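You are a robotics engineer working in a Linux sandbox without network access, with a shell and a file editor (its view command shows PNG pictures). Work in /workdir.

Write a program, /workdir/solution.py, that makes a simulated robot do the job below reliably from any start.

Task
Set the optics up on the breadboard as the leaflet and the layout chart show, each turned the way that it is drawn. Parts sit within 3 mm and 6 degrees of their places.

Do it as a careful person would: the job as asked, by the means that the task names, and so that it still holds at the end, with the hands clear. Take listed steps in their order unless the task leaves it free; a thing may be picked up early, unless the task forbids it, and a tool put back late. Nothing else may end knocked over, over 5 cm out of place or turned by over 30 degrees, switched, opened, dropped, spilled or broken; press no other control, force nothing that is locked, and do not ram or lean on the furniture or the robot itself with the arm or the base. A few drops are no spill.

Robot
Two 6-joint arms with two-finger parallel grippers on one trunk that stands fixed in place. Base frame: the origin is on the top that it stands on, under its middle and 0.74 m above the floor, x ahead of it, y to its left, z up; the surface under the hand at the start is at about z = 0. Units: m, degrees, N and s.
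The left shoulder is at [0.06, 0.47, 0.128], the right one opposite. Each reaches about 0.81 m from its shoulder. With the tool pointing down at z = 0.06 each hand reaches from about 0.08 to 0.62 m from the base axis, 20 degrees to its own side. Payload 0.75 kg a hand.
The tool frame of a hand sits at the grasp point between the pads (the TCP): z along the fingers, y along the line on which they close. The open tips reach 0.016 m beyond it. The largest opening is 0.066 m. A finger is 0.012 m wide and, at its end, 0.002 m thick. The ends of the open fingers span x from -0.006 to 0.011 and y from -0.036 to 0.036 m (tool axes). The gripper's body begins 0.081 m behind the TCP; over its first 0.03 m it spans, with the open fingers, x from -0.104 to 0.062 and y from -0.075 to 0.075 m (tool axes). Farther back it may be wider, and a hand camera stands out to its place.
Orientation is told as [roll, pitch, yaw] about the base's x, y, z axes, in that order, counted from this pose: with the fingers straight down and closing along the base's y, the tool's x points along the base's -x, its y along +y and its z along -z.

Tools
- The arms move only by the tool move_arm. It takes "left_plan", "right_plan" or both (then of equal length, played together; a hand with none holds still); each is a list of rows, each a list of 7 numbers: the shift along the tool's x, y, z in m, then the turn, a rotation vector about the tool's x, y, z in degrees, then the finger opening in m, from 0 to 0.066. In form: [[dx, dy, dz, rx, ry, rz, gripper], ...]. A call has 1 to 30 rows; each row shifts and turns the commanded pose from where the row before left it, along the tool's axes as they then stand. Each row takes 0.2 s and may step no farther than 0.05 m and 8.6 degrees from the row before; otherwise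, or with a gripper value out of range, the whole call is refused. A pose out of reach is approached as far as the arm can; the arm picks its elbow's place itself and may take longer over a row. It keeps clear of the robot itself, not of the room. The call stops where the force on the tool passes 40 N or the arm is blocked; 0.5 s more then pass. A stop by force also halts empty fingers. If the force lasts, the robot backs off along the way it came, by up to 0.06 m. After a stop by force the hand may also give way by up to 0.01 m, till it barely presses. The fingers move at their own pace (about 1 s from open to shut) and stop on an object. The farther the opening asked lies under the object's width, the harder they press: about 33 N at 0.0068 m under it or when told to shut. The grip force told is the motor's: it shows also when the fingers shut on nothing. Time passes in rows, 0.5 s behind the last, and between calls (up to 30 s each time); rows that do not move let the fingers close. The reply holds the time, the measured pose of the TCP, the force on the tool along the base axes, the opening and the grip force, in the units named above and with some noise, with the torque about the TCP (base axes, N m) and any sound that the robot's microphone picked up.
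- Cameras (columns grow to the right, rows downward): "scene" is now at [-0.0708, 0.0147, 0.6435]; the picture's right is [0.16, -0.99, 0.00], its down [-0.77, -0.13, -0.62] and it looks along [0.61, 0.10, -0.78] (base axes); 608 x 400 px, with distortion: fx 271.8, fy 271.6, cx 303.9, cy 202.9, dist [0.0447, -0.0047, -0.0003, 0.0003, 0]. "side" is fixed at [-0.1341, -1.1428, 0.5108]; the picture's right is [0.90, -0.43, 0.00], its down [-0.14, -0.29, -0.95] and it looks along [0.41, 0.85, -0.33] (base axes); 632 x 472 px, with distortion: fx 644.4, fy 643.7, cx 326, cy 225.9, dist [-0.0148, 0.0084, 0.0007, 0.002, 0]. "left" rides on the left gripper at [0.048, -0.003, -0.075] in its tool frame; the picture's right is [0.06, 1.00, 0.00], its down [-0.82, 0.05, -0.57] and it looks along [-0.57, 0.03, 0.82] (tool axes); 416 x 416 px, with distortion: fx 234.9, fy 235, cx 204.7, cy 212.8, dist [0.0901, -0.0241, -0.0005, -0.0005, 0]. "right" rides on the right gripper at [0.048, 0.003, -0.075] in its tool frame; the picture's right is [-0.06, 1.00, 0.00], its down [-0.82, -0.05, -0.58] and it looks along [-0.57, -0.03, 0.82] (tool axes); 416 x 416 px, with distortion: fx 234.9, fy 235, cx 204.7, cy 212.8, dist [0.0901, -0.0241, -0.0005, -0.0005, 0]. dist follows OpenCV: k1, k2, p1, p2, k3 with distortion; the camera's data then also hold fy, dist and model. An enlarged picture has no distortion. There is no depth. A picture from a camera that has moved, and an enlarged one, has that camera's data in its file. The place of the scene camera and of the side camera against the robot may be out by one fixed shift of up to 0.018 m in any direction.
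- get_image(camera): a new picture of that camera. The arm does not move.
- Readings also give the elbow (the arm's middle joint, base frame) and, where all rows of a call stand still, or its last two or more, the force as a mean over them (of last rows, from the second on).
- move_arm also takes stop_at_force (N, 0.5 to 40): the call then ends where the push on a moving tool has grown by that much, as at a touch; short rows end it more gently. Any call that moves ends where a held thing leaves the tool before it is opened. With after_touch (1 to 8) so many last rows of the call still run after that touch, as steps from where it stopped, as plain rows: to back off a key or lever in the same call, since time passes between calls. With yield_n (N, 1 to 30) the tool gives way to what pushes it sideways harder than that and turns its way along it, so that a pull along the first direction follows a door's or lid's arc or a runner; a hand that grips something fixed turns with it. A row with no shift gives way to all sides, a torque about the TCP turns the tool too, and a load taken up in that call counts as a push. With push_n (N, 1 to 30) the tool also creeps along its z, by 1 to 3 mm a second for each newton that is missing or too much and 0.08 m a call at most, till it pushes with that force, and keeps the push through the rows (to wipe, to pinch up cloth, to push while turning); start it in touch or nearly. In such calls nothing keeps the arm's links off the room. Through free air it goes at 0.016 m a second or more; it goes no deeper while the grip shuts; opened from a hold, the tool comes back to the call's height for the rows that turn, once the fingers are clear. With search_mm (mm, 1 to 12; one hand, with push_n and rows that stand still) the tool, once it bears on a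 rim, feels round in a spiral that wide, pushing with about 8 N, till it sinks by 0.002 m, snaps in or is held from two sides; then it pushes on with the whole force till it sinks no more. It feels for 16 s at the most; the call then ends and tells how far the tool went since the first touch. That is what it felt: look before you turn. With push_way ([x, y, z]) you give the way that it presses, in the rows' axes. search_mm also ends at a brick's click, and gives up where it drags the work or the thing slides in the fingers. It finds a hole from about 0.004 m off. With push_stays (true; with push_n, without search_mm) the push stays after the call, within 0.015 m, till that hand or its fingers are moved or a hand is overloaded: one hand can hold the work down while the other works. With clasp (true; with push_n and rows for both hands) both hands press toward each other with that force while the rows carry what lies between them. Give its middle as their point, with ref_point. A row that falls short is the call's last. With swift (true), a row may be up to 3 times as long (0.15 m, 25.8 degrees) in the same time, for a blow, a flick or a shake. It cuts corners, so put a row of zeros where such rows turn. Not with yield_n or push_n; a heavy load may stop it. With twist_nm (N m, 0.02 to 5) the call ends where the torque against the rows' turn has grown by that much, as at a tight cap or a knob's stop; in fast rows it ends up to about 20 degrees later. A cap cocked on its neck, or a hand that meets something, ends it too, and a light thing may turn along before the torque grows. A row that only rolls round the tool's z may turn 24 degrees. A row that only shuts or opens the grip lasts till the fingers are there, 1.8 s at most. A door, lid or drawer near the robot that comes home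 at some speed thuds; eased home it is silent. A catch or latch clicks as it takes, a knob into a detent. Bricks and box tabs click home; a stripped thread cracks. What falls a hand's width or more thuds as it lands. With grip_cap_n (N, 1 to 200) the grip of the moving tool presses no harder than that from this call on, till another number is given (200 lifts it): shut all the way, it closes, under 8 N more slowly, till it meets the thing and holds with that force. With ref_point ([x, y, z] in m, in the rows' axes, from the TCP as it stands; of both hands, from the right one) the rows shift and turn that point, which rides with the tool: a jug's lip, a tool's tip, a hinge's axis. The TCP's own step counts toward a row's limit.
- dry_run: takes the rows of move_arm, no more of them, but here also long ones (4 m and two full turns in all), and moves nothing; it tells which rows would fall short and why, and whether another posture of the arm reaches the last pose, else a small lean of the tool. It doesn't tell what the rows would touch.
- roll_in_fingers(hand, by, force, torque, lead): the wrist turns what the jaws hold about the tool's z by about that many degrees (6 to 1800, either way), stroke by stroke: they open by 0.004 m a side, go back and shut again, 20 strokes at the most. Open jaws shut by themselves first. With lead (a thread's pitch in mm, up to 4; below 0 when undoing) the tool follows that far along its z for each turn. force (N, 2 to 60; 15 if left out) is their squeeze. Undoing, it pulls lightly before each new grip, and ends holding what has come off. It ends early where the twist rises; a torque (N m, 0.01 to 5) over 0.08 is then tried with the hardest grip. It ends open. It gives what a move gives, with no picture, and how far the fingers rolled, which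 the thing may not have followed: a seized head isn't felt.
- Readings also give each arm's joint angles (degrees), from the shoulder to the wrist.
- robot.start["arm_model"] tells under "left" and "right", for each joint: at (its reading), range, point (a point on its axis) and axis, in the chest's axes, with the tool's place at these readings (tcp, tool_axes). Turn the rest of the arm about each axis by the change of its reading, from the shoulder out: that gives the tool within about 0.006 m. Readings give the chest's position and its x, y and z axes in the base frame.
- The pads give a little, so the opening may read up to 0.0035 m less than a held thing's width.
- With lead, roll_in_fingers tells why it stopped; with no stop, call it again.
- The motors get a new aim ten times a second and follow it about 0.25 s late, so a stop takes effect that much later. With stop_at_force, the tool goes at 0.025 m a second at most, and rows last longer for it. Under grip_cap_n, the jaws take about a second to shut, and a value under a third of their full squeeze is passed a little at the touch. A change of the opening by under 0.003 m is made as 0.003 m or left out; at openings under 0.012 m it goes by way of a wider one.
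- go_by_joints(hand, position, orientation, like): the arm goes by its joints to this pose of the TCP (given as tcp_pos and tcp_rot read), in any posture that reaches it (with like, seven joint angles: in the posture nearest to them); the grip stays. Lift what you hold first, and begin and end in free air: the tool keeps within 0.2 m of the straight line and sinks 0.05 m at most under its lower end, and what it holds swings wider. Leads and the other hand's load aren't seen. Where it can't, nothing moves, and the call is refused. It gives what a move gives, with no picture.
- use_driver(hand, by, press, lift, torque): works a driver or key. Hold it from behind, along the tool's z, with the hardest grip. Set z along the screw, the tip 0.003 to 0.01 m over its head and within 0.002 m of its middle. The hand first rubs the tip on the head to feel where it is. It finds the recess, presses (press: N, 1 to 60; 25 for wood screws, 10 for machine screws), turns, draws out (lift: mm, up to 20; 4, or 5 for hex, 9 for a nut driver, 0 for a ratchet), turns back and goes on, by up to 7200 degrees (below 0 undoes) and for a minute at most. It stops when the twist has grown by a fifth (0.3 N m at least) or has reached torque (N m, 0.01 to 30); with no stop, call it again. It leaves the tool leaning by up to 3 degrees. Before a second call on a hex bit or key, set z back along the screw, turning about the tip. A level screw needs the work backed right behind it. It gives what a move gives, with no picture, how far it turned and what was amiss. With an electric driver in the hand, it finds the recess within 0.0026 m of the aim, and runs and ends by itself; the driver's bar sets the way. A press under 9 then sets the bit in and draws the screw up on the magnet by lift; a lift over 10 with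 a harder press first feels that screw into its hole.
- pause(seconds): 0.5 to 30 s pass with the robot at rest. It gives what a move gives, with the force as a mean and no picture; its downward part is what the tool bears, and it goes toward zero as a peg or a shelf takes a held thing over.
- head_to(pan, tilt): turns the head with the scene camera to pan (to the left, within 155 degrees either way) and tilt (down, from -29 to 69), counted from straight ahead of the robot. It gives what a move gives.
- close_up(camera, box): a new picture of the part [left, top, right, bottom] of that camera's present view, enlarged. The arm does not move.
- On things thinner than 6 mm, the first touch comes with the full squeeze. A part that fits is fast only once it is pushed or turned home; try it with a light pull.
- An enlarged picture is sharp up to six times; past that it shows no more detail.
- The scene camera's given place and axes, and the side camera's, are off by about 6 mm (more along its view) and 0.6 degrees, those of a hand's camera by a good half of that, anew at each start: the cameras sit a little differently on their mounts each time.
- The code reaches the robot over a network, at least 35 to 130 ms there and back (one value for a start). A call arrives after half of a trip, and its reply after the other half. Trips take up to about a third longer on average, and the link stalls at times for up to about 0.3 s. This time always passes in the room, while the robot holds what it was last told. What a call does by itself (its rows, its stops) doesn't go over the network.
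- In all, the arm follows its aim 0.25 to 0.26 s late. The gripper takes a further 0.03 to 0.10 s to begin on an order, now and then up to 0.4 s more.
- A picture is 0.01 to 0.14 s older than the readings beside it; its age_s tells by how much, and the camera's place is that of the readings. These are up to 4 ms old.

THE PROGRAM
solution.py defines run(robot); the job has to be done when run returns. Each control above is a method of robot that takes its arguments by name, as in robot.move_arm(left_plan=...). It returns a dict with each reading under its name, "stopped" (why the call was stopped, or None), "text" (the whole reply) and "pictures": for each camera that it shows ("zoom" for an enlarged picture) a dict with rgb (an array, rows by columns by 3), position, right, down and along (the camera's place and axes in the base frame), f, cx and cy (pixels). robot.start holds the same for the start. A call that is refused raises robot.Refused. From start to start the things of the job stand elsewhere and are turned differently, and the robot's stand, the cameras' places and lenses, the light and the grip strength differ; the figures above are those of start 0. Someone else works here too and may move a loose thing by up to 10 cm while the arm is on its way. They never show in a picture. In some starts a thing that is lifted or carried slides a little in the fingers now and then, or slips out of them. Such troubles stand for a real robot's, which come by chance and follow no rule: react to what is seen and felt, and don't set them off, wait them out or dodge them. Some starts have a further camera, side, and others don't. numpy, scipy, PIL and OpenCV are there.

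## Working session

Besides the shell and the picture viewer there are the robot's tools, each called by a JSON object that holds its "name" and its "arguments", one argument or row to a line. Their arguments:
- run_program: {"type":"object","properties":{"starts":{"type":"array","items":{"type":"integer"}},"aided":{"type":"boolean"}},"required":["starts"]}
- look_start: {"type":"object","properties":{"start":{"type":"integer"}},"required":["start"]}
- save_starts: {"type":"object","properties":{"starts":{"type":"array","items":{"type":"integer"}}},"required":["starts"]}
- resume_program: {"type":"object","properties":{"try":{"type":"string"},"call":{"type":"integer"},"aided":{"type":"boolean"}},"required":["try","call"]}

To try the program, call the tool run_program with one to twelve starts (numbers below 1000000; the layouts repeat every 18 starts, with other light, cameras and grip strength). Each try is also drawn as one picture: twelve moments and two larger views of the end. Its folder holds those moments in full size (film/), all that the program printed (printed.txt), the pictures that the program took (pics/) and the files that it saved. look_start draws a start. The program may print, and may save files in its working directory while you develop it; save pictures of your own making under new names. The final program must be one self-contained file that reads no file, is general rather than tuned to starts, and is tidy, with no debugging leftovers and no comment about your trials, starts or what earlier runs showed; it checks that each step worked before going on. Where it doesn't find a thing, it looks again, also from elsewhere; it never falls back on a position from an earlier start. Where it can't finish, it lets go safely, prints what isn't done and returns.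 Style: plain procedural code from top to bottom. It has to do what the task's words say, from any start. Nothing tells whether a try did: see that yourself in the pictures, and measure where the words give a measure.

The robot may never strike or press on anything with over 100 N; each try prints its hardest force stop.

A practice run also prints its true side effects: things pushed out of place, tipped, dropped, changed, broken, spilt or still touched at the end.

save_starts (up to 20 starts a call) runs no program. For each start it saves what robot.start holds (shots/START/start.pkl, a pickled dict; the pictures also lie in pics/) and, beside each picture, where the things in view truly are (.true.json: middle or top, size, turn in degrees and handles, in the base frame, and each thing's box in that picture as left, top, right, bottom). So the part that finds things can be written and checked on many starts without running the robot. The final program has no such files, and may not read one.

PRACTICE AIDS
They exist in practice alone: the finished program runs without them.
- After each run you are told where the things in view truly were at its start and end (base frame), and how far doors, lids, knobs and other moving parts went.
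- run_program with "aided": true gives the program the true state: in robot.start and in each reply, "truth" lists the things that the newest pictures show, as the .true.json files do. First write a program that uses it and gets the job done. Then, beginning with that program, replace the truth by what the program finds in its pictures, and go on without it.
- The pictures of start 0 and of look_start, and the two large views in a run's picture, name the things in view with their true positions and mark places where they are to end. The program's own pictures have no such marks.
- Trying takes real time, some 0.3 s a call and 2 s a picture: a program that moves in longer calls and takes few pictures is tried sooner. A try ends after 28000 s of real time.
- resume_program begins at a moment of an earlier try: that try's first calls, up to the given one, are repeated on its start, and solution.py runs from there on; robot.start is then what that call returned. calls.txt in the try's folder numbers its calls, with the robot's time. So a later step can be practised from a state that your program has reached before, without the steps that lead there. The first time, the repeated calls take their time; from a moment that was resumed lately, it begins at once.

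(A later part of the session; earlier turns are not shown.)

```bash
cd /workdir; cat src/d_arm.py
```

```text
from c_models import *


# ----------------------------------------------------------------------------------------------- the arms

HANDS = {'left': 1, 'right': -1}
DOWN = turn('y', 180)
UPPER_ARM, FOREARM, WRIST = np.array([0.05955, 0, 0.3]), 0.3, 0.1997
FINGERTIP = np.array([3.2, 0, 16.5]) * MM
HAND_CAMERA = np.array([48, 0, -75]) * MM
WIDEST = 0.066
LOWEST = np.radians([-165, -95, 30, -160, 17, -163])
HIGHEST = np.radians([165, 63, 166, 160, 117, 163])
# How far each joint gives way per newton metre, and how far friction holds it back.
SAG = np.radians([0, 0.135, 0.16, 0.68, 0.65, 0])
PLAY = np.radians([0.24, 0.52, 0.42, 0.1, 0.08, 0.35])


class Mishap(Exception):
    """A step did not go as planned; the program looks again and plans anew."""


def links(q):
    """The axes of the upper arm, the forearm and the tool, and the places of the elbow and the wrist."""
    upper = spin('z', q[..., 0]) @ spin('y', q[..., 1])
    fore = upper @ spin('y', q[..., 2]) @ spin('z', q[..., 3])
    elbow = upper @ UPPER_ARM
    return upper, fore, fore @ spin('y', q[..., 4]) @ spin('z', q[..., 5]), elbow, elbow + FOREARM * fore[..., 2]


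def forward(q):
    """The pose of the tool against the shoulder."""
    _, _, tool, _, wrist = links(q)
    return pose(tool, wrist + WRIST * tool[..., 2])


def backward(T):
    """The joint angles for a pose of the tool against the shoulder, with the elbow up."""
    wrist = T[..., :3, 3] - WRIST * T[..., :3, 2]
    upper, bend = length(UPPER_ARM), np.arctan2(UPPER_ARM[0], UPPER_ARM[2])
    reach = length(wrist).clip(0.02, upper + FOREARM)
    q0 = np.arctan2(wrist[..., 1], wrist[..., 0])
    q1 = (np.arctan2(length(wrist[..., :2]), wrist[..., 2]) - bend
          - np.arccos(((reach ** 2 + upper ** 2 - FOREARM ** 2) / (2 * reach * upper)).clip(-1, 1)))
    q2 = np.arccos(((reach ** 2 - upper ** 2 - FOREARM ** 2) / (2 * upper * FOREARM)).clip(-1, 1)) + bend
    R = spin('y', -q1 - q2) @ spin('z', -q0) @ T[..., :3, :3]
    return np.stack([q0, q1, q2, np.arctan2(R[..., 1, 2], R[..., 0, 2]), np.arccos(R[..., 2, 2].clip(-1, 1)),
                     np.arctan2(R[..., 2, 1], -R[..., 2, 0])], -1)


def torques(q):
    """What the arm's own weight puts on each joint."""
    upper, fore, tool, elbow, wrist = links(q)
    at_wrist = np.cross(0.09 * tool[..., 2], [0, 0, -8.8])
    at_elbow = at_wrist + np.cross(wrist - elbow, [0, 0, -12.7])
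    at_shoulder = at_elbow + np.cross(elbow, [0, 0, -21.7])
    zero = np.zeros(q.shape[:-1])
    return np.stack([zero, (at_shoulder * upper[..., 1]).sum(-1), (at_elbow * upper[..., 1]).sum(-1),
                     (at_wrist * fore[..., 2]).sum(-1), (at_wrist * fore[..., 1]).sum(-1), zero], -1)


def shoulder(hand):
    return shift(0.06, 0.47 * HANDS[hand], 0.128)


def tool_at(arm, q):
    """Where the tool truly is when the joints read q."""
    return arm['base'] @ forward(q + arm['offset'] + arm['flex'] * torques(q))


def joints_for(arm, T):
    """What the joints must read for the tool to be truly at T."""
    q = backward(inverse(arm['base']) @ T) - arm['offset']
    return q - arm['flex'] * torques(q)


def reachable(q):
    return ((q > LOWEST) & (q < HIGHEST)).all(-1)


def shakiness(q):
    """From 0 to 1: the straighter the elbow, the less still and true the arm stands."""
    return ((np.radians(70) - q[..., 2]) / np.radians(40)).clip(0) ** 2


def note(rig, reply):
    """Takes over the readings of a reply."""
    for hand, arm in rig['arms'].items():
        rotation = Rotation.from_euler('xyz', reply[hand + '_tcp_rot'], degrees=True).as_matrix()
        arm['q'] = backward(inverse(shoulder(hand)) @ pose(rotation, reply[hand + '_tcp_pos']) @ DOWN)
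        arm['width'] = reply[hand + '_gripper_width']
    return reply


def go_by_joints(rig, arm, q):
    """Goes to q, and makes sure that the robot's commanded pose is the one that the program counts from."""
    T, side = shoulder(arm['hand']) @ forward(q), -HANDS[arm['hand']]
    angles = Rotation.from_matrix((T @ DOWN)[:3, :3]).as_euler('xyz', degrees=True)
    like = np.degrees([side * q[0], q[1], 0, q[2], side * q[3], q[4], side * q[5]])
    note(rig, rig['robot'].go_by_joints(hand=arm['hand'], position=T[:3, 3].tolist(), orientation=angles.tolist(),
                                        like=like.tolist()))
    arm['aim'] = q


def rows_between(arm, postures):
    T = forward(postures)
    return [[*step[:3].tolist(), *np.degrees(step[3:]).tolist(), float(arm['opening'])] for step in gap(T[:-1], T[1:])]


def send(rig, arm, aims, pace=0.04):
    """Leads the commanded joint angles through the aims, in rows of at most `pace` metres."""
    postures = [arm['aim']]
    before = arm['q'], arm['aim']
    for q in aims:
        count, excess = 1, np.inf
        while excess > 1:
            leg = np.linspace(postures[-1], q, count + 1)
            steps = gap(forward(leg[:-1]), forward(leg[1:]))
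            excess = max(length(steps[:, :3]).max() / pace, length(steps[:, 3:]).max() / min(0.145, 8 * pace))
            count = int(np.ceil(count * excess))
        postures += list(leg[1:])
    for first in range(0, len(postures) - 1, 30):
        some = np.array(postures[first:first + 31])
        reply = note(rig, rig['robot'].move_arm(**{arm['hand'] + '_plan': rows_between(arm, some)}))
        stopped = reply['stopped'] or 'commanded pose' in reply['text']
        arm['aim'] = arm['q'] if stopped else some[-1]
        if stopped or 'out of reach' in reply['text']:
            raise Mishap(f"the {arm['hand']} arm {reply['stopped'] or 'fell short'}")
    RAW(arm, before, aims, pace)


def aim_for(q, coming_from):
    """The command that brings the soft joints to rest at q."""
    return q - SAG * torques(q) + PLAY * ((q - coming_from) / np.radians(0.3)).clip(-1, 1)


def follow(rig, arm, path, pace=0.04):
    send(rig, arm, aim_for(np.array(path), np.array([arm['q'], *path[:-1]])), pace)


def glide(rig, arm, T, pace=0.012):
    """Moves the tool to T in a straight line."""
    start = tool_at(arm, arm['q'])
    way = gap(start, T)
    shares = np.linspace(0, 1, int(length(way[:3]) / 0.02) + 2)[1:]
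    follow(rig, arm, joints_for(arm, start @ nudge(shares[:, None] * way)), pace)


def tool_now(arm):
    return tool_at(arm, arm['q'])


def fine_turns(arm, point, target):
    """The turns of the shoulder and of the two wrist joints that take a point of the tool to the target.

    Also tells how far the wrist has to move that point, and how far the point is from the shoulder's axis.
    """
    here = carry(tool_now(arm), point)
    levers = (carry(tool_at(arm, arm['q'] + 1e-4 * np.eye(6)[[1, 3, 4]]), point) - here) * 1e4
    turns = np.linalg.solve(levers @ levers.T + 1e-4 * np.eye(3), levers @ (target - here))
    return turns, length(turns[1:] @ levers[1:]), length(levers[0])


def trim(rig, arm, shoulder_turn, wrist_turns):
    aim = arm['aim'] + np.r_[0, shoulder_turn, 0, wrist_turns, 0]
    send(rig, arm, [aim, aim])


def settle(rig, arm, point, target, sideways, upward):
    """Brings a point of the tool to the target: the shoulder sets the height, the finer wrist does the rest."""
    pushed = 0.0
    for _ in range(7):
        turns, aside, radius = fine_turns(arm, point, target)
        too_high = abs(turns[0]) * radius > upward
        pushed += too_high * turns[0] * radius
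        if (aside < sideways and not too_high) or pushed > 0.015:
            return
        trim(rig, arm, too_high * turns[0], 0.7 * turns[1:] * (aside > sideways / 2))


def set_fingers(rig, arm, opening):
    arm['opening'] = min(opening, WIDEST)
    send(rig, arm, [arm['aim']])


# ------------------------------------------------------------------------------------------- keeping clear

def hand_balls():
    """Balls that fill the gripper: x, y, z, radius, and the share of the opening by which each moves along y."""
    balls = []
    for z, x0, x1, inner, outer in ((15.5, -2, 8.4, 0, 1.8), (11, -4, 9.3, 0.6, 3.9), (5, -6, 10.5, 1.2, 6.6),
                                    (-2, -9, 12, 2, 9.8), (-10, -12, 13.5, 2.8, 13.4), (-20, -16, 16, 3.5, 18.5),
                                    (-31, -21, 19, 4, 24), (-43, -27, 26, 4, 27), (-56, -31, 31, 4, 29),
                                    (-71, -24, 24, 3, 30)):
        radius = (outer - inner) / 2
        for x in np.linspace(x0 + radius, x1 - radius, 3):
            balls += [(x, side * (inner + radius), z, radius, side / 2) for side in (1, -1)]
    balls += [(x, y, -91, 15, 0) for x, y in lattice((-21, 0, 21), np.linspace(-64, 64, 7))]
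    balls += [(x, y, -122, 24, 0) for x, y in lattice((-91, -72), (-8, 8))]
    balls += [(51, 0, -80, 18, 0), (40, 0, -100, 16, 0), (-48, 0, -108, 20, 0), (0, 0, -130, 38, 0),
              (0, 0, -165, 42, 0), (0, 0, -200, 45, 0)]
    return np.array(balls) * (MM, MM, MM, MM, 1)


BALLS = hand_balls()
# Larger balls that the robot, of its own accord, keeps off its base and its upper arm.
GUARD = np.array([(2, 0, -1, 28, 0.5), (2, 0, -1, 28, -0.5), (2, 2, -45, 44, 0.5), (2, -2, -45, 44, -0.5),
                  (-2, 64, -82, 30, 0), (-2, -64, -82, 30, 0), (-81, 0, -114, 43, 0),
                  (52, 0, -82, 26, 0)]) * (MM, MM, MM, MM, 1)


def hand_points(tools, opening, balls=BALLS):
    """The middles of the gripper's balls, for each pose of the tool."""
    across = np.multiply.outer(opening, balls[:, 4])
    return carry(tools, balls[:, :3]) + across[..., None] * tools[..., None, :3, 1]


def guard_room(q, opening):
    """Roughly the gap that is left before the robot holds the hand back from its own body."""
    balls, up = hand_points(forward(q), opening, GUARD), links(q)[0][..., None, :, 2]
    from_base = np.hypot((length(balls[..., :2]) - 0.099).clip(0), (balls[..., 2] + 0.054).clip(0))
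    from_arm = length(balls - up * (balls * up).sum(-1, keepdims=True).clip(0)) - 0.033
    return (np.minimum(from_base, from_arm) - GUARD[:, 3]).min(-1)


def robot_agrees(rig, arm, tools, opening):
    """Whether the robot would take the tool to these poses. It is asked only if they are close to its body."""
    q = joints_for(arm, tools)
    aims = q - SAG * torques(q)
    if guard_room(aims, opening).min() > 0.015:
        return True
    postures = np.r_[np.linspace(arm['aim'], parked(arm), 4), np.linspace(parked(arm), aims[0], 6)[1:-1], aims]
    if not arm['held']:
        set_fingers(rig, arm, opening)
    text = rig['robot'].dry_run(**{arm['hand'] + '_plan': rows_between(arm, postures)})['text']
    if not arm['held']:
        set_fingers(rig, arm, WIDEST)
    short = re.search(r'fall short: row ([\d, ]+)', text)
    return not short or int(short[1].split(',')[-1]) < len(postures) - len(aims)


def clearances(points, radii, things):
    """The least gap that each set of balls leaves to each thing and, in the last column, to the table."""
    room = np.full((len(points), len(things) + 1), FAR)
    room[:, -1] = (points[..., 2] - radii).min(1).clip(None, FAR)
    low, high = points.min(1), points.max(1)
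    for i, thing in enumerate(things):
        corners = carry(thing['T'], thing['model']['corners'])
        near = np.flatnonzero(((low < corners.max(0) + FAR) & (high > corners.min(0) - FAR)).all(1))
        if len(near):
            away = distance(thing['model'], carry(inverse(thing['T']), points[near]))
            room[near, i] = np.where(away < FAR - MM, away - radii, FAR).min(1)
    return room


def outline_of(kind):
    """A few points that cover a part's surface."""
    model = model_of(kind)
    return np.r_[model['skin']['at'][::10], model['edges']['at'][::12]]


def known_parts(rig, but=None):
    return [part for part in rig['parts'] if part is not but and part['T'] is not None]


def surroundings(rig, but=None):
    """All that stands or lies about."""
    return rig['fixtures'] + known_parts(rig, but)


def arm_room(rig, arm, q):
    """For each posture: the least gap that the arm and its load leave, and the height of their lowest point."""
    tools, held = tool_at(arm, q), arm['held']
    _, _, _, elbow, wrist = links(q + arm['offset'])
    forearm = carry(arm['base'], np.stack([wrist + share * (elbow - wrist) for share in (0.2, 0.4, 0.6)], 1))
    points, radii = [hand_points(tools, arm['width']), forearm], [BALLS[:, 3], np.full(3, 0.04)]
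    if held:
        points.append(carry(tools @ arm['grip'], outline_of(held['kind'])))
        radii.append(np.zeros(points[-1].shape[1]))
    points, radii = np.concatenate(points, 1), np.concatenate(radii)
    room = np.minimum(clearances(points, radii, surroundings(rig, held)).min(1), guard_room(q, arm['width']) + 0.006)
    return room, (points[..., 2] - radii).min(1)


def route(rig, arm, goal):
    """Postures that lead to the goal well clear of everything, and high above the parts where that is possible."""
    ends = np.array([arm['q'], goal])
    tools = tool_at(arm, ends)
    inward = unit((arm['base'][:3, 3] - tools[:, :3, 3]) * (1, 1, 0))
    raised = np.concatenate([joints_for(arm, shift(*(pull * inward + (0, 0, rise)).T) @ tools)
                             for pull, rise in lattice((0, 0.03, 0.08, -0.06), (0.03, 0.07, 0.12, 0.2))]
                            + [joints_for(arm, tools @ shift(z=-back)) for back in (0.03, 0.06)])
    random = np.random.default_rng(0)
    between = ends[0] + random.random((30, 1)) * (ends[1] - ends[0]) + random.normal(0, 0.2, (30, 6))
    others = np.r_[raised, between - (0, 0.4, -0.2, 0, 0, 0), [parked(arm)]]
    others = others[reachable(others)]
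    nodes = np.r_[ends, others[arm_room(rig, arm, others)[0] > 0.004]]
    room, height = arm_room(rig, arm, nodes)
    place = tool_at(arm, nodes)[:, :3, 3]
    lowness = (0.135 - np.minimum.outer(height, height)).clip(0)
    cost = (0.1 + np.abs(nodes - nodes[:, None]).max(-1)
            + 300 * lowness * length((place - place[:, None])[..., :2]))
    passed = set()
    while True:
        total, before = dijkstra(cost, indices=0, return_predecessors=True)
        if np.isinf(total[1]):
            return None
        path = [1]
        while path[0] != 0:
            path.insert(0, before[path[0]])
        for a, b in set(zip(path, path[1:])) - passed:
            q = np.linspace(nodes[a], nodes[b], int(np.abs(nodes[a] - nodes[b]).max() / 0.025) + 2)
            from_ends = length(tool_at(arm, q)[:, None, :3, 3] - place[:2])
            needed = (room[:2] - 0.0015 + 0.12 * from_ends).min(1).clip(None, 0.018)
            if reachable(q[len(q) // 2]) and (arm_room(rig, arm, q)[0] > needed).all():
                passed.add((a, b))
            else:
                cost[a, b] = cost[b, a] = np.inf
        if set(zip(path, path[1:])) <= passed:
            return nodes[path[1:]]


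def travel(rig, arm, goal, bound_for=None):
    """Goes to the goal. Without a free way, a hand that is hemmed in draws back, or else its errand is shunned."""
    path = route(rig, arm, goal)
    arm['parked'] = arm['parked'] and path is None
    if path is None:
        if arm_room(rig, arm, arm['q'][None])[0][0] < 0.012:
            glide(rig, arm, shift(z=0.03) @ tool_now(arm) if arm['held'] else tool_now(arm) @ shift(z=-0.03))
        else:
            arm['attempt'] = bound_for
        raise Mishap(f"the {arm['hand']} arm has no free way")
    aims = aim_for(path, np.r_[[arm['q']], path[:-1]])
    send(rig, arm, np.repeat(aims, 2, axis=0)[:-1])


def parked(arm):
    return backward(shift(0.24, 0.04 * HANDS[arm['hand']], 0.17) @ DOWN)


def park(rig, arm):
    """Takes the arm out of the other one's way and out of the scene camera's view."""
    if not arm['parked']:
        travel(rig, arm, parked(arm))
        if arm['opening'] < WIDEST and not arm['held']:
            set_fingers(rig, arm, WIDEST)
        go_by_joints(rig, arm, arm['aim'])
        arm['parked'] = True


def park_both(rig):
    for arm in rig['arms'].values():
        park(rig, arm)
```

```bash
cd /workdir; cat src/c_models.py src/b_shapes.py src/a_geo.py
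```

```text
from b_shapes import *


# -------------------------------------------------------------------------------------- the job and its things

# The leaflet's steps. For each part: its place on the layout chart (mm) and the way that it faces (degrees).
STEPS = [
    [('iris', 100, -40, 90), ('half-wave plate', 100, 30, 90), ('isolator', 100, 100, -90),
     ('fibre collimator', 100, 170, -90)],
    [('lens', 0, -100, 0), ('photodiode', 52, -100, 180), ('mirror', 100, -170, 135), ('mirror', -55, -170, 45)],
    [('quarter-wave plate', -55, 75, 90), ('filter', -55, 125, 90), ('mirror', -55, 175, -90)],
    [('vapour cell', -55, -8, 90), ('beam dump', -112, -100, 0), ('splitter cube', -55, -100, 0)],
    [('shield', -55, -8, 90)],
]
RINGS = {'iris': 'brass', 'half-wave plate': 'blue', 'quarter-wave plate': 'orange', 'lens': 'white'}
POSTED = [*RINGS, 'fibre collimator', 'photodiode', 'mirror', 'beam dump']
TWO_FACED = [*RINGS, 'filter', 'vapour cell', 'splitter cube', 'shield']
FOUR_SIDED = ['filter', 'vapour cell']
TRAY_FLOOR = {'isolator': 69.6, 'filter': 64.8, 'splitter cube': 67.7, 'vapour cell': 68.7, 'shield': 67.8}

BOARD, RACK, HOLDER, COLLAR = 12.7, 7.9, 29.1, 21.8
# Post holders: place, height of the plate under them, and the way that the thumbscrew points.
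HOLDERS = ([(x, y, BOARD, 1, 0) for x, y in
            ((100, 170), (100, 30), (100, -40), (100, -170), (-55, -170), (-55, 75), (-55, 175))]
           + [(x, -100, BOARD, 0, -1) for x in (52, 0, -112)]
           + [(44 * i, y - 35 * (-1) ** i, RACK, 0, (-1) ** i) for y in (-305, 305) for i in range(-2, 3)])
# Trays: place, height of the rim, size.
TRAYS = [(100, 100, 74.6, 31.4, 46.9, 10), (-55, 125, 69.8, 42, 22, 10), (-55, -100, 72.7, 36, 36.2, 10),
         (-55, -8, 72.8, 33.6, 76.1, 5.2)]
LABELS = [(71.2, 170.4, 35.4), (71.2, 100.2, 52.7), (71.2, 30.2, 52.7), (71.2, -39.8, 29.8), (64.3, -178, 41.2),
          (48.1, -61.9, 35.4), (0.3, -64, 29.8), (-26.6, -135.8, 29.8), (-83.7, 175.3, 41.2), (-83.7, 74.2, 52.7),
          (-90.7, -174.1, 41.2), (-102.7, 124.4, 41.2), (-102.7, -4.8, 81.8), (-119.7, -64, 29.8)]
BEAM_LINES = [(100.2, 0, 3, 340), (-54.8, 2.5, 3, 345), (22.5, -170, 155, 3), (-31, -100, 162, 3)]


def bench_pieces():
    """The breadboard and the two racks, with their holders, trays and markings."""
    pieces = [box((0, 0, BOARD / 2), (280, 420, BOARD), 'steel', 0.8), box((-55, -8, 66.1), (42.6, 85, 3), 'black')]
    pieces += [box((0, y, RACK / 2), (240, 120, RACK), 'dark', 0.8) for y in (-305, 305)]
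    for x, y, z, a, b in HOLDERS:
        pieces += [rod('z', (x, y, z + 2), 30, 4, 'steel'), rod('z', (x, y, z + HOLDER / 2), 24.3, HOLDER, 'black'),
                   spot('z', 1, (x, y, z + HOLDER - 0.3), 13.3, 'hollow'),
                   rod('x' if a else 'y', (x + a * 18.9, y + b * 18.9, z + 17.8), 10.6, 5.3, 'black', 8)]
    for x, y, z, dx, dy, dz in TRAYS:
        pieces += [rod('z', (x, y, BOARD + 1.7), 30.4, 3.4, 'steel'),
                   rod('z', (x, y, (BOARD + z - 6) / 2), 24.3, z - 6 - BOARD, 'steel'),
                   box((x, y, z - dz / 2), (dx, dy, dz), 'black'), patch(x, y, z, dx - 3.4, dy - 3.4, 'hollow')]
    pieces += [patch(x, y, BOARD, 12, width, 'white') for x, y, width in LABELS]
    pieces += [patch(x, y, BOARD, dx, dy, 'red') for x, y, dx, dy in BEAM_LINES]
    for x, y in lattice(np.arange(-112.5, 113, 25), np.arange(-187.5, 188, 25)):
        uncovered = all(abs(x - a) > 10 or abs(y - b) > width / 2 + 4 for a, b, width in LABELS)
        if uncovered and all(np.hypot(x - holder[0], y - holder[1]) > 18 for holder in HOLDERS):
            pieces.append(spot('z', 1, (x, y, BOARD), 5.15, 'black', 8))
    return pieces


def both_ends(x, z, diameter, paint):
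    return [spot('x', side, (side * x, 0, z), diameter, paint) for side in (1, -1)]


def head_pieces(kind):
    """What sits on top of a part's post."""
    if kind in RINGS:
        lever = [rod('z', (0, 0, 83.6), 3.7, 11.2, 'steel', 8)] if kind == 'iris' else []
        return [rod('x', (0, 0, 62.2), 37.1, 11.8, RINGS[kind], 28), box((0, 0, 44), (11.3, 13.2, 4), RINGS[kind]),
                *both_ends(5.9, 62.2, 24, 'glass'), *lever]
    if kind == 'fibre collimator':
        return [box((0, 0, 60.2), (12, 34, 36), 'green', 2.7), rod('x', (8.85, 0, 62), 17.7, 17.7, 'steel'),
                spot('x', 1, (17.7, 0, 62), 9.7, 'glass'), rod('x', (-7.8, 0, 62), 8.5, 15.6, 'black', 12)]
    if kind == 'photodiode':
        return [box((-2, 0, 62.2), (20, 30, 40), 'red', 2), rod('x', (6.4, 0, 62.2), 21.2, 12.8, 'steel'),
                spot('x', 1, (12.8, 0, 62.2), 11.6, 'black'), rod('z', (-2.9, 0, 86.2), 8.7, 12.6, 'steel', 12)]
    if kind == 'beam dump':
        fins = [rod('x', (x, 0, 62.5), 30.8, 1.9, 'black') for x in range(-11, 10, 5)]
        return [*fins, rod('x', (-2.9, 0, 62.5), 20.5, 25.8, 'black'), rod('x', (13.3, 0, 62.5), 21.5, 7, 'bright'),
                spot('x', 1, (16.8, 0, 62.5), 11.6, 'black'), box((0, 0, 46), (14, 12, 8), 'black')]
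    screws = [piece for s in (12, -12) for piece in
              (rod('x', (-22, s, 62 + s), 11.3, 7, 'black', 8), rod('x', (-16, s, 62 + s), 4.8, 5.5, 'brass', 10))]
    return [box((-10.6, 0, 62), (8, 38, 40), 'steel', 1.8), box((-1.6, 0, 63), (7, 36, 36), 'steel', 1.6),
            box((-4.3, 0, 42.5), (19.3, 16, 2), 'steel'), rod('x', (1.4, 0, 62), 28, 3.2, 'black'),
            spot('x', 1, (3, 0, 62), 25.6, 'glass', 20), *screws]


def part_pieces(kind):
    """A part in its own frame: the origin under its foot, z up, x the way that it faces."""
    if kind in POSTED:
        post = np.concatenate([circle('z', (0, 0, z), width, 20) for z, width in ((0.4, 10.8), (2, 12.4), (43, 12.4))])
        return [solid(post, 'steel'), rod('z', (0, 0, 25), 20.8, 4.4, 'steel'), *head_pieces(kind)]
    if kind == 'isolator':
        arrow = [(-16.9, -2.8), (1.8, -2.8), (1.8, -8.9), (17, 0), (1.8, 8.9), (1.8, 2.8), (-16.9, 2.8)]
        return [box((0, 0, 13), (40, 26, 26), 'yellow', 1.5), rod('x', (0, 0, 13), 12.1, 46, 'steel', 12),
                mark([(x, y, 26) for x, y in arrow], (0, 0, 1), 'black')]
    if kind == 'splitter cube':
        diagonal = [(14, -11.5, 30), (-11.5, 14, 30), (-14, 11.5, 30), (11.5, -14, 30)]
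        return [box((0, 0, 15), (30, 30, 30), 'purple', 1.5), mark(diagonal, (0, 0, 1), 'white'),
                *both_ends(15, 15, 16.8, 'black'), *[spot('y', s, (0, 15 * s, 15), 16.8, 'black') for s in (1, -1)]]
    if kind == 'vapour cell':
        caps = [box((x, 0, 14), (8, 28, 28), 'white', 1) for x in (31, -31)]
        return [rod('x', (0, 0, 14), 24.9, 56, 'glass'), *caps, *both_ends(35, 14, 17.6, 'black')]
    if kind == 'filter':
        return [box((0, 0, 18), (16, 36, 36), 'brown', 1.5), *both_ends(8, 18, 23.1, 'glass')]
    return [box((0, 0, 16.3), (82.8, 40.6, 32.6), 'grey'), *both_ends(41.4, 14, 8.2, 'black'),
            mark(patch(0, 0, 0, 79, 37, 'black')['points'] / MM, (0, 0, -1), 'black')]


def finger_pieces():
    """One finger in the tool's frame, with its tip at y = 0."""
    sections = [(16.5, -1.8, 8.2, 0, 1.4), (-30, -19.3, 17.4, 4.9, 22.4), (-50, -29, 29, 6, 27), (-62, -29, 29, 6, 27)]
    corners = [(x, y, z) for z, x0, x1, y0, y1 in sections for x in (x0, x1) for y in (y0, y1)]
    return [solid(corners, 'black'), box((0, 16.5, -71.5), (40, 23, 19), 'black')]


@lru_cache(None)
def model_of(kind):
    if kind == 'bench':
        return build(bench_pieces(), 0.0025)
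    if kind == 'easel':
        corners = [(x, y, z) for x, z in ((0, 0), (160, 265), (193, 0)) for y in (-210, 210)]
        return build([solid(corners, 'white')], 0.006)
    if kind == 'arm base':
        return build([rod('z', (0, 0, 6), 216, 12, 'black'), rod('z', (0, 0, 90), 128, 180, 'black'),
                      box((-120, 0, 35), (130, 130, 70), 'black')], 0.006)
    if kind == 'mast':
        return build([rod('z', (0, 0, 35), 120, 70, 'black'), rod('z', (-20, 0, 300), 104, 600, 'black')], 0.006)
    if kind == 'palm':
        return build([box((0, 0, -91), (64, 150, 20), 'black'), box((-70, 0, -123), (74, 46, 50), 'black'),
                      box((51, 0, -82), (24, 24, 26), 'black'), rod('z', (0, 0, -170), 84, 140, 'black')], 0.008)
    if kind == 'left finger':
        return build(finger_pieces())
    if kind == 'right finger':
        return build([dict(piece, points=piece['points'] * (1, -1, 1)) for piece in finger_pieces()])
    return build(part_pieces(kind))


def body(kind, T, **more):
    """A thing at a pose."""
    return dict(kind=kind, model=model_of(kind), T=T, **more)


def middle_of(thing):
    return carry(thing['T'], thing['model']['centre'])


def plate_height(points):
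    """The height of the table, the racks or the board under the points."""
    x, y = np.abs(points[..., 0]) / MM, np.abs(points[..., 1]) / MM
    return (BOARD * ((x < 140) & (y < 210)) + RACK * ((x < 120) & (np.abs(y - 305) < 60))) * MM


def seat_pose(kind, x, y, facing):
    """The pose of a part that is seated in the holder or tray at this place."""
    z = TRAY_FLOOR.get(kind, (BOARD if abs(y) < 210 else RACK) + HOLDER - COLLAR)
    return shift(x * MM, y * MM, z * MM) @ turn('z', facing)


GOALS = [dict(kind=kind, T=seat_pose(kind, x, y, facing), step=number, name=f'{kind} at ({x}, {y}) mm')
         for number, step in enumerate(STEPS) for kind, x, y, facing in step]


def twins(kind, T):
    """The pose and, for a part that is the same at both ends, the pose turned about."""
    return T @ turn('z', np.array([0, 180] if kind in TWO_FACED else [0]))


def in_place(part, goal):
    """Whether the part is where the goal wants it."""
    if part['T'] is None or part['kind'] != goal['kind']:
        return False
    miss = gap(twins(goal['kind'], goal['T']), part['T'])
    return bool(((length(miss[:, :3]) < 0.003) & (length(miss[:, 3:]) < np.radians(4))).any())


def installed(part):
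    return any(in_place(part, goal) for goal in GOALS)


def open_goals(rig):
    return [goal for goal in GOALS if not any(in_place(part, goal) for part in rig['parts'])]


def look_alikes(kind, T):
    """The poses in which a part looks just as it does in this one."""
    return T @ rolls_of(kind) if kind in FOUR_SIDED else twins(kind, T)


def righted(kind, T):
    """Of the poses in which a part looks the same, the one that is most nearly upright."""
    return max(look_alikes(kind, T), key=lambda alike: round(alike[2, 2], 6))


def lose(part, T):
    """Marks a part's place as unknown; T is where it was last."""
    part.update(T=None, last=T)


def regain(part, T):
    """Gives a part the pose in which it is seen: of all that look alike, the one nearest to its last."""
    poses = look_alikes(part['kind'], T)
    part.update(T=poses[length(gap(part.get('last', T), poses)[:, 3:]).argmin()], mark=None)


@lru_cache(None)
def rolls_of(kind):
    """The turns that leave the outline of a box-like part, or of a part's head, as it is, beginning with none."""
    if kind in POSTED:
        return shift(z=0.062) @ turn('x', np.arange(0, 360, 90)) @ shift(z=-0.062)
    model, turns = model_of(kind), pose(Rotation.create_group('O').as_matrix())
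    size, centre = np.ptp(model['corners'], axis=0), shift(*model['centre'])
    turns = turns[length(np.abs(turns[:, :3, :3]) @ size - size) < MM]
    return centre @ turns[np.argsort(-np.trace(turns, axis1=1, axis2=2))] @ inverse(centre)


@lru_cache(None)
def resting_ways(kind):
    """The directions in a part's frame that can point up when it rests on a flat top, upright first."""
    model = model_of(kind)
    solids = [piece['points'] for piece in model['pieces'] if piece['facing'] is None]
    weight_centre = np.average(model['middles'], axis=0, weights=[ConvexHull(points).volume for points in solids])
    flats, others = -ConvexHull(model['corners']).equations[:, :3], directions(2000)
    flat_height, other_height = [((weight_centre - model['corners']) @ ups.T).max(0) for ups in (flats, others)]
    ways = [np.array([0, 0, 1.0])]
    for i in np.argsort(flat_height):
        steady = flat_height[i] <= other_height[others @ flats[i] > 0.98].min()
        if steady and (kind in POSTED or np.abs(flats[i]).max() > 0.99) and max(flats[i] @ way for way in ways) < 0.97:
            ways.append(flats[i])
    return np.array(ways)


def rested(kind, ways, facings):
    """Poses of a part with these ways up and these turns, its middle over the origin and its lowest point on z = 0."""
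    model = model_of(kind)
    T = stack(turn('z', facings)[None] @ inverse(heading(ways))[:, None]) @ shift(*-model['centre'])
    T[:, 2, 3] -= carry(T, model['corners'])[..., 2].min(1)
    return T
from a_geo import *


# --------------------------------------------------------------------------------------------------- shapes
# A model is made of pieces: convex solids, and flat marks that are painted on them.

FAR = 0.06


def solid(corners, paint):
    return dict(points=np.array(corners, float) * MM, paint=paint, facing=None)


def box(centre, size, paint, chamfer=0.0):
    signs = lattice((-1, 1), (-1, 1), (-1, 1))
    corners = np.concatenate([signs * (np.array(size) / 2 - chamfer * (1 - row)) for row in np.eye(3)])
    return solid(np.unique(corners, axis=0) + centre, paint)


def circle(axis, centre, diameter, sides):
    angles = np.arange(sides) * 2 * np.pi / sides
    radius = diameter / 2 * (1 + (np.pi / sides) ** 2 / 3)
    rim = np.c_[np.zeros(sides), radius * np.cos(angles), radius * np.sin(angles)]
    return np.roll(rim, 'xyz'.index(axis), axis=1) + centre


def rod(axis, centre, diameter, span, paint, sides=20):
    along = np.eye(3)['xyz'.index(axis)] * span / 2
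    rim = circle(axis, centre, diameter, sides)
    return solid(np.r_[rim - along, rim + along], paint)


def mark(outline, facing, paint):
    return dict(points=np.array(outline, float) * MM, paint=paint, facing=np.array(facing, float))


def spot(axis, side, centre, diameter, paint, sides=16):
    return mark(circle(axis, centre, diameter, sides), side * np.eye(3)['xyz'.index(axis)], paint)


def patch(x, y, z, dx, dy, paint):
    corners = [[x + a * dx / 2, y + b * dy / 2, z] for a, b in ((-1, -1), (1, -1), (1, 1), (-1, 1))]
    return mark(corners, (0, 0, 1), paint)


def edges_of(pieces, spacing):
    """Points along all edges, each with the edge's direction and the normals of the faces beside it."""
    lines = []
    for piece in pieces:
        points, facing = piece['points'], piece['facing']
        if facing is not None:
            lines += [np.r_[a, b, facing, facing] for a, b in zip(points, np.roll(points, -1, 0))]
            continue
        hull = ConvexHull(points)
        normal = hull.equations[:, :3]
        for i, (corners, beside) in enumerate(zip(hull.simplices, hull.neighbors)):
            for c, j in enumerate(beside):
                if j > i and normal[i] @ normal[j] < 0.9999:
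                    lines.append(np.r_[points[np.delete(corners, c)].ravel(), normal[i], normal[j]])
    start, end, left, right = np.split(np.array(lines), 4, axis=1)
    count = np.maximum(1, np.round(length(end - start) / spacing)).astype(int)
    k = np.repeat(np.arange(len(count)), count)
    along = np.concatenate([(np.arange(n) + 0.5) / n for n in count])
    bend = (left * right).sum(1)[k]
    painted = bend > 0.99999
    return dict(at=start[k] + along[:, None] * (end - start)[k], way=unit(end - start)[k], left=left[k],
                right=right[k], sharp=painted | (bend < 0.75), lift=left[k] * painted[:, None] * 0.0015,
                weight=(length(end - start) / count / MM)[k])


def skin_of(pieces, spacing):
    """Points scattered over all faces, each with its normal, its paint and the area that it stands for."""
    random = np.random.default_rng(0)
    at, normal, paint = np.zeros((0, 3)), np.zeros((0, 3)), np.zeros(0, str)
    for piece in pieces:
        points = piece['points']
        if piece['facing'] is None:
            hull = ConvexHull(points)
            triangles, facing = points[hull.simplices], hull.equations[:, :3]
        else:
            triangles = np.stack([points, np.roll(points, 1, 0), 0 * points + points.mean(0)], 1)
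            facing = np.tile(piece['facing'], (len(points), 1))
        area = np.cumsum(length(np.cross(triangles[:, 1] - triangles[:, 0], triangles[:, 2] - triangles[:, 0]))) / 2
        k = np.searchsorted(area, np.arange(spacing ** 2 / 2, area[-1], spacing ** 2))
        new = np.einsum('ij,ijk->ik', random.dirichlet(np.ones(3), len(k)), triangles[k])
        keep = np.ones(len(at), bool)
        if piece['facing'] is not None:
            outline = ConvexHull(np.r_[points - 0.002 * piece['facing'], points + 0.002 * piece['facing']])
            keep = (at @ outline.equations[:, :3].T + outline.equations[:, 3]).max(1) > 0
        at, normal = np.r_[at[keep], new], np.r_[normal[keep], facing[k]]
        paint = np.r_[paint[keep], [piece['paint']] * len(k)]
    return dict(at=at, normal=normal, paint=paint, weight=(spacing / MM) ** 2)


def distance_grid(solids, faces, step):
    """Signed distances to the solids on a grid that reaches FAR beyond them."""
    corners = np.concatenate(solids)
    origin = corners.min(0) - FAR
    grid = np.full(np.ceil((corners.max(0) + FAR - origin) / step).astype(int) + 1, FAR, 'f4')
    for points, planes in zip(solids, faces):
        first = ((points.min(0) - origin) / step).astype(int) - 4
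        last = ((points.max(0) - origin) / step).astype(int) + 6
        x, y, z = np.ix_(*[origin[i] + step * np.arange(first[i], last[i]) for i in range(3)])
        block = grid[tuple(map(slice, first, last))]
        away = np.full(block.shape, -FAR)
        for a, b, c, d in planes:
            np.maximum(away, a * x + b * y + (c * z + d), out=away)
        np.minimum(block, away, out=block)
    rough = ndimage.distance_transform_edt(grid > step / 2) * step
    return dict(grid=np.where(rough > 2.5 * step, rough, grid).clip(None, FAR).astype('f4'), origin=origin, step=step)


def build(pieces, spacing=0.002):
    """Everything that seeing and planning need to know about a shape."""
    solids = [piece['points'] for piece in pieces if piece['facing'] is None]
    faces = [np.unique(ConvexHull(points).equations.round(6) + 0.0, axis=0) for points in solids]
    corners = np.concatenate(solids)
    centre = (corners.min(0) + corners.max(0)) / 2
    middles = np.array([points.mean(0) for points in solids])
    return dict(pieces=pieces, faces=faces, middles=middles, corners=corners, centre=centre,
                radii=np.array([length(points - middle).max() for points, middle in zip(solids, middles)]),
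                radius=length(corners - centre).max(), edges=edges_of(pieces, spacing),
                skin=skin_of(pieces, 1.5 * spacing), **distance_grid(solids, faces, spacing))


def distance(model, points):
    """How far points in the model's frame lie outside it, up to FAR."""
    cells = (points - model['origin']) / model['step']
    within = ((cells > 0) & (cells < np.array(model['grid'].shape) - 1)).all(-1)
    away = np.full(within.shape, FAR)
    away[within] = ndimage.map_coordinates(model['grid'], cells[within].T, order=1, prefilter=False)
    return away


def shadowed(model, points, eye):
    """Which points the model's solids hide from the eye, all in the model's frame."""
    hidden = np.zeros(len(points), bool)
    rays, toward = eye - points, eye - model['middles']
    near = length(toward) ** 2 - (unit(rays) @ toward.T) ** 2 < model['radii'] ** 2
    for i in np.flatnonzero(near.any(0)):
        k, planes = np.flatnonzero(near[:, i] & ~hidden), model['faces'][i]
        slope = rays[k] @ planes[:, :3].T + 1e-12
        t = -(points[k] @ planes[:, :3].T + planes[:, 3] + 1e-4) / slope
        hidden[k] = np.where(slope < 0, t, 0).max(1).clip(0) < np.where(slope > 0, t, 1).min(1).clip(None, 1)
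    return hidden
"""Sets the optics up on the breadboard, step by step as the leaflet shows.

The program carries shape models of the bench and of the parts. It fits them to the camera pictures, plans
collision-free pick-and-place moves among them, and checks every move by sight.

Lengths are in metres, except in the model tables, which are in millimetres. Poses are 4 x 4 matrices in the
frame of the breadboard: the origin is on the table under its middle, x points away from the robot, y to the left.
"""
import re
from collections import Counter
from functools import lru_cache

import cv2
import numpy as np
from scipy import ndimage
from scipy.optimize import least_squares
from scipy.sparse.csgraph import dijkstra
from scipy.spatial import ConvexHull
from scipy.spatial.distance import cdist
from scipy.spatial.transform import Rotation

MM = 0.001


# ---------------------------------------------------------------------------------------------------- poses

def pose(rotation, place=(0, 0, 0)):
    """A pose, or a stack of poses, from rotation matrices and places."""
    T = np.zeros(np.broadcast_shapes(np.shape(rotation)[:-2], np.shape(place)[:-1]) + (4, 4))
    T[..., :3, :3], T[..., :3, 3], T[..., 3, 3] = rotation, place, 1
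    return T


def shift(x=0.0, y=0.0, z=0.0):
    return pose(np.eye(3), np.stack(np.broadcast_arrays(x, y, z), -1))


def spin(axis, radians):
    """Rotation matrices about the axis 'x', 'y' or 'z'."""
    k = 'xyz'.index(axis)
    i, j = (k + 1) % 3, (k + 2) % 3
    R = np.zeros(np.shape(radians) + (3, 3))
    R[..., k, k] = 1
    R[..., i, i] = R[..., j, j] = np.cos(radians)
    R[..., j, i], R[..., i, j] = np.sin(radians), -np.sin(radians)
    return R


def turn(axis, degrees):
    return pose(spin(axis, np.radians(degrees)))


def inverse(T):
    R = np.swapaxes(T[..., :3, :3], -1, -2)
    return pose(R, -(R @ T[..., :3, 3:])[..., 0])


def carry(T, points):
    """The points (a table, or a single one) as the pose or poses carry them."""
    place = T[..., :3, 3] if np.ndim(points) == 1 else T[..., None, :3, 3]
    return points @ np.swapaxes(T[..., :3, :3], -1, -2) + place


def nudge(step):
    """The pose that belongs to a shift and a rotation vector."""
    return pose(Rotation.from_rotvec(step[..., 3:]).as_matrix(), step[..., :3])


def gap(A, B):
    """The shift and the rotation vector that lead from A to B, in the axes of A."""
    D = inverse(A) @ B
    return np.concatenate([D[..., :3, 3], Rotation.from_matrix(D[..., :3, :3]).as_rotvec()], -1)


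def length(vectors):
    return np.linalg.norm(vectors, axis=-1)


def unit(vectors):
    return vectors / (length(vectors)[..., None] + 1e-12)


def lattice(*axes):
    """All combinations of the given values, one in each row."""
    return np.stack(np.meshgrid(*axes, indexing='ij'), -1).reshape(-1, len(axes))


def spread(reach, step):
    """Values from -reach to reach, zero among them."""
    count = round(reach / step)
    return np.arange(-count, count + 1) * step


def directions(count):
    """Unit vectors spread evenly over the sphere."""
    k = np.arange(count) + 0.5
    z, around = 1 - 2 * k / count, k * np.pi * (3 - 5 ** 0.5)
    return np.c_[np.sqrt(1 - z * z) * np.cos(around), np.sqrt(1 - z * z) * np.sin(around), z]


def heading(way):
    """Poses whose z axis points along the given directions."""
    return pose(spin('z', np.arctan2(way[..., 1], way[..., 0])) @ spin('y', np.arccos(unit(way)[..., 2])))


def stack(poses):
    return poses.reshape(-1, 4, 4)
```

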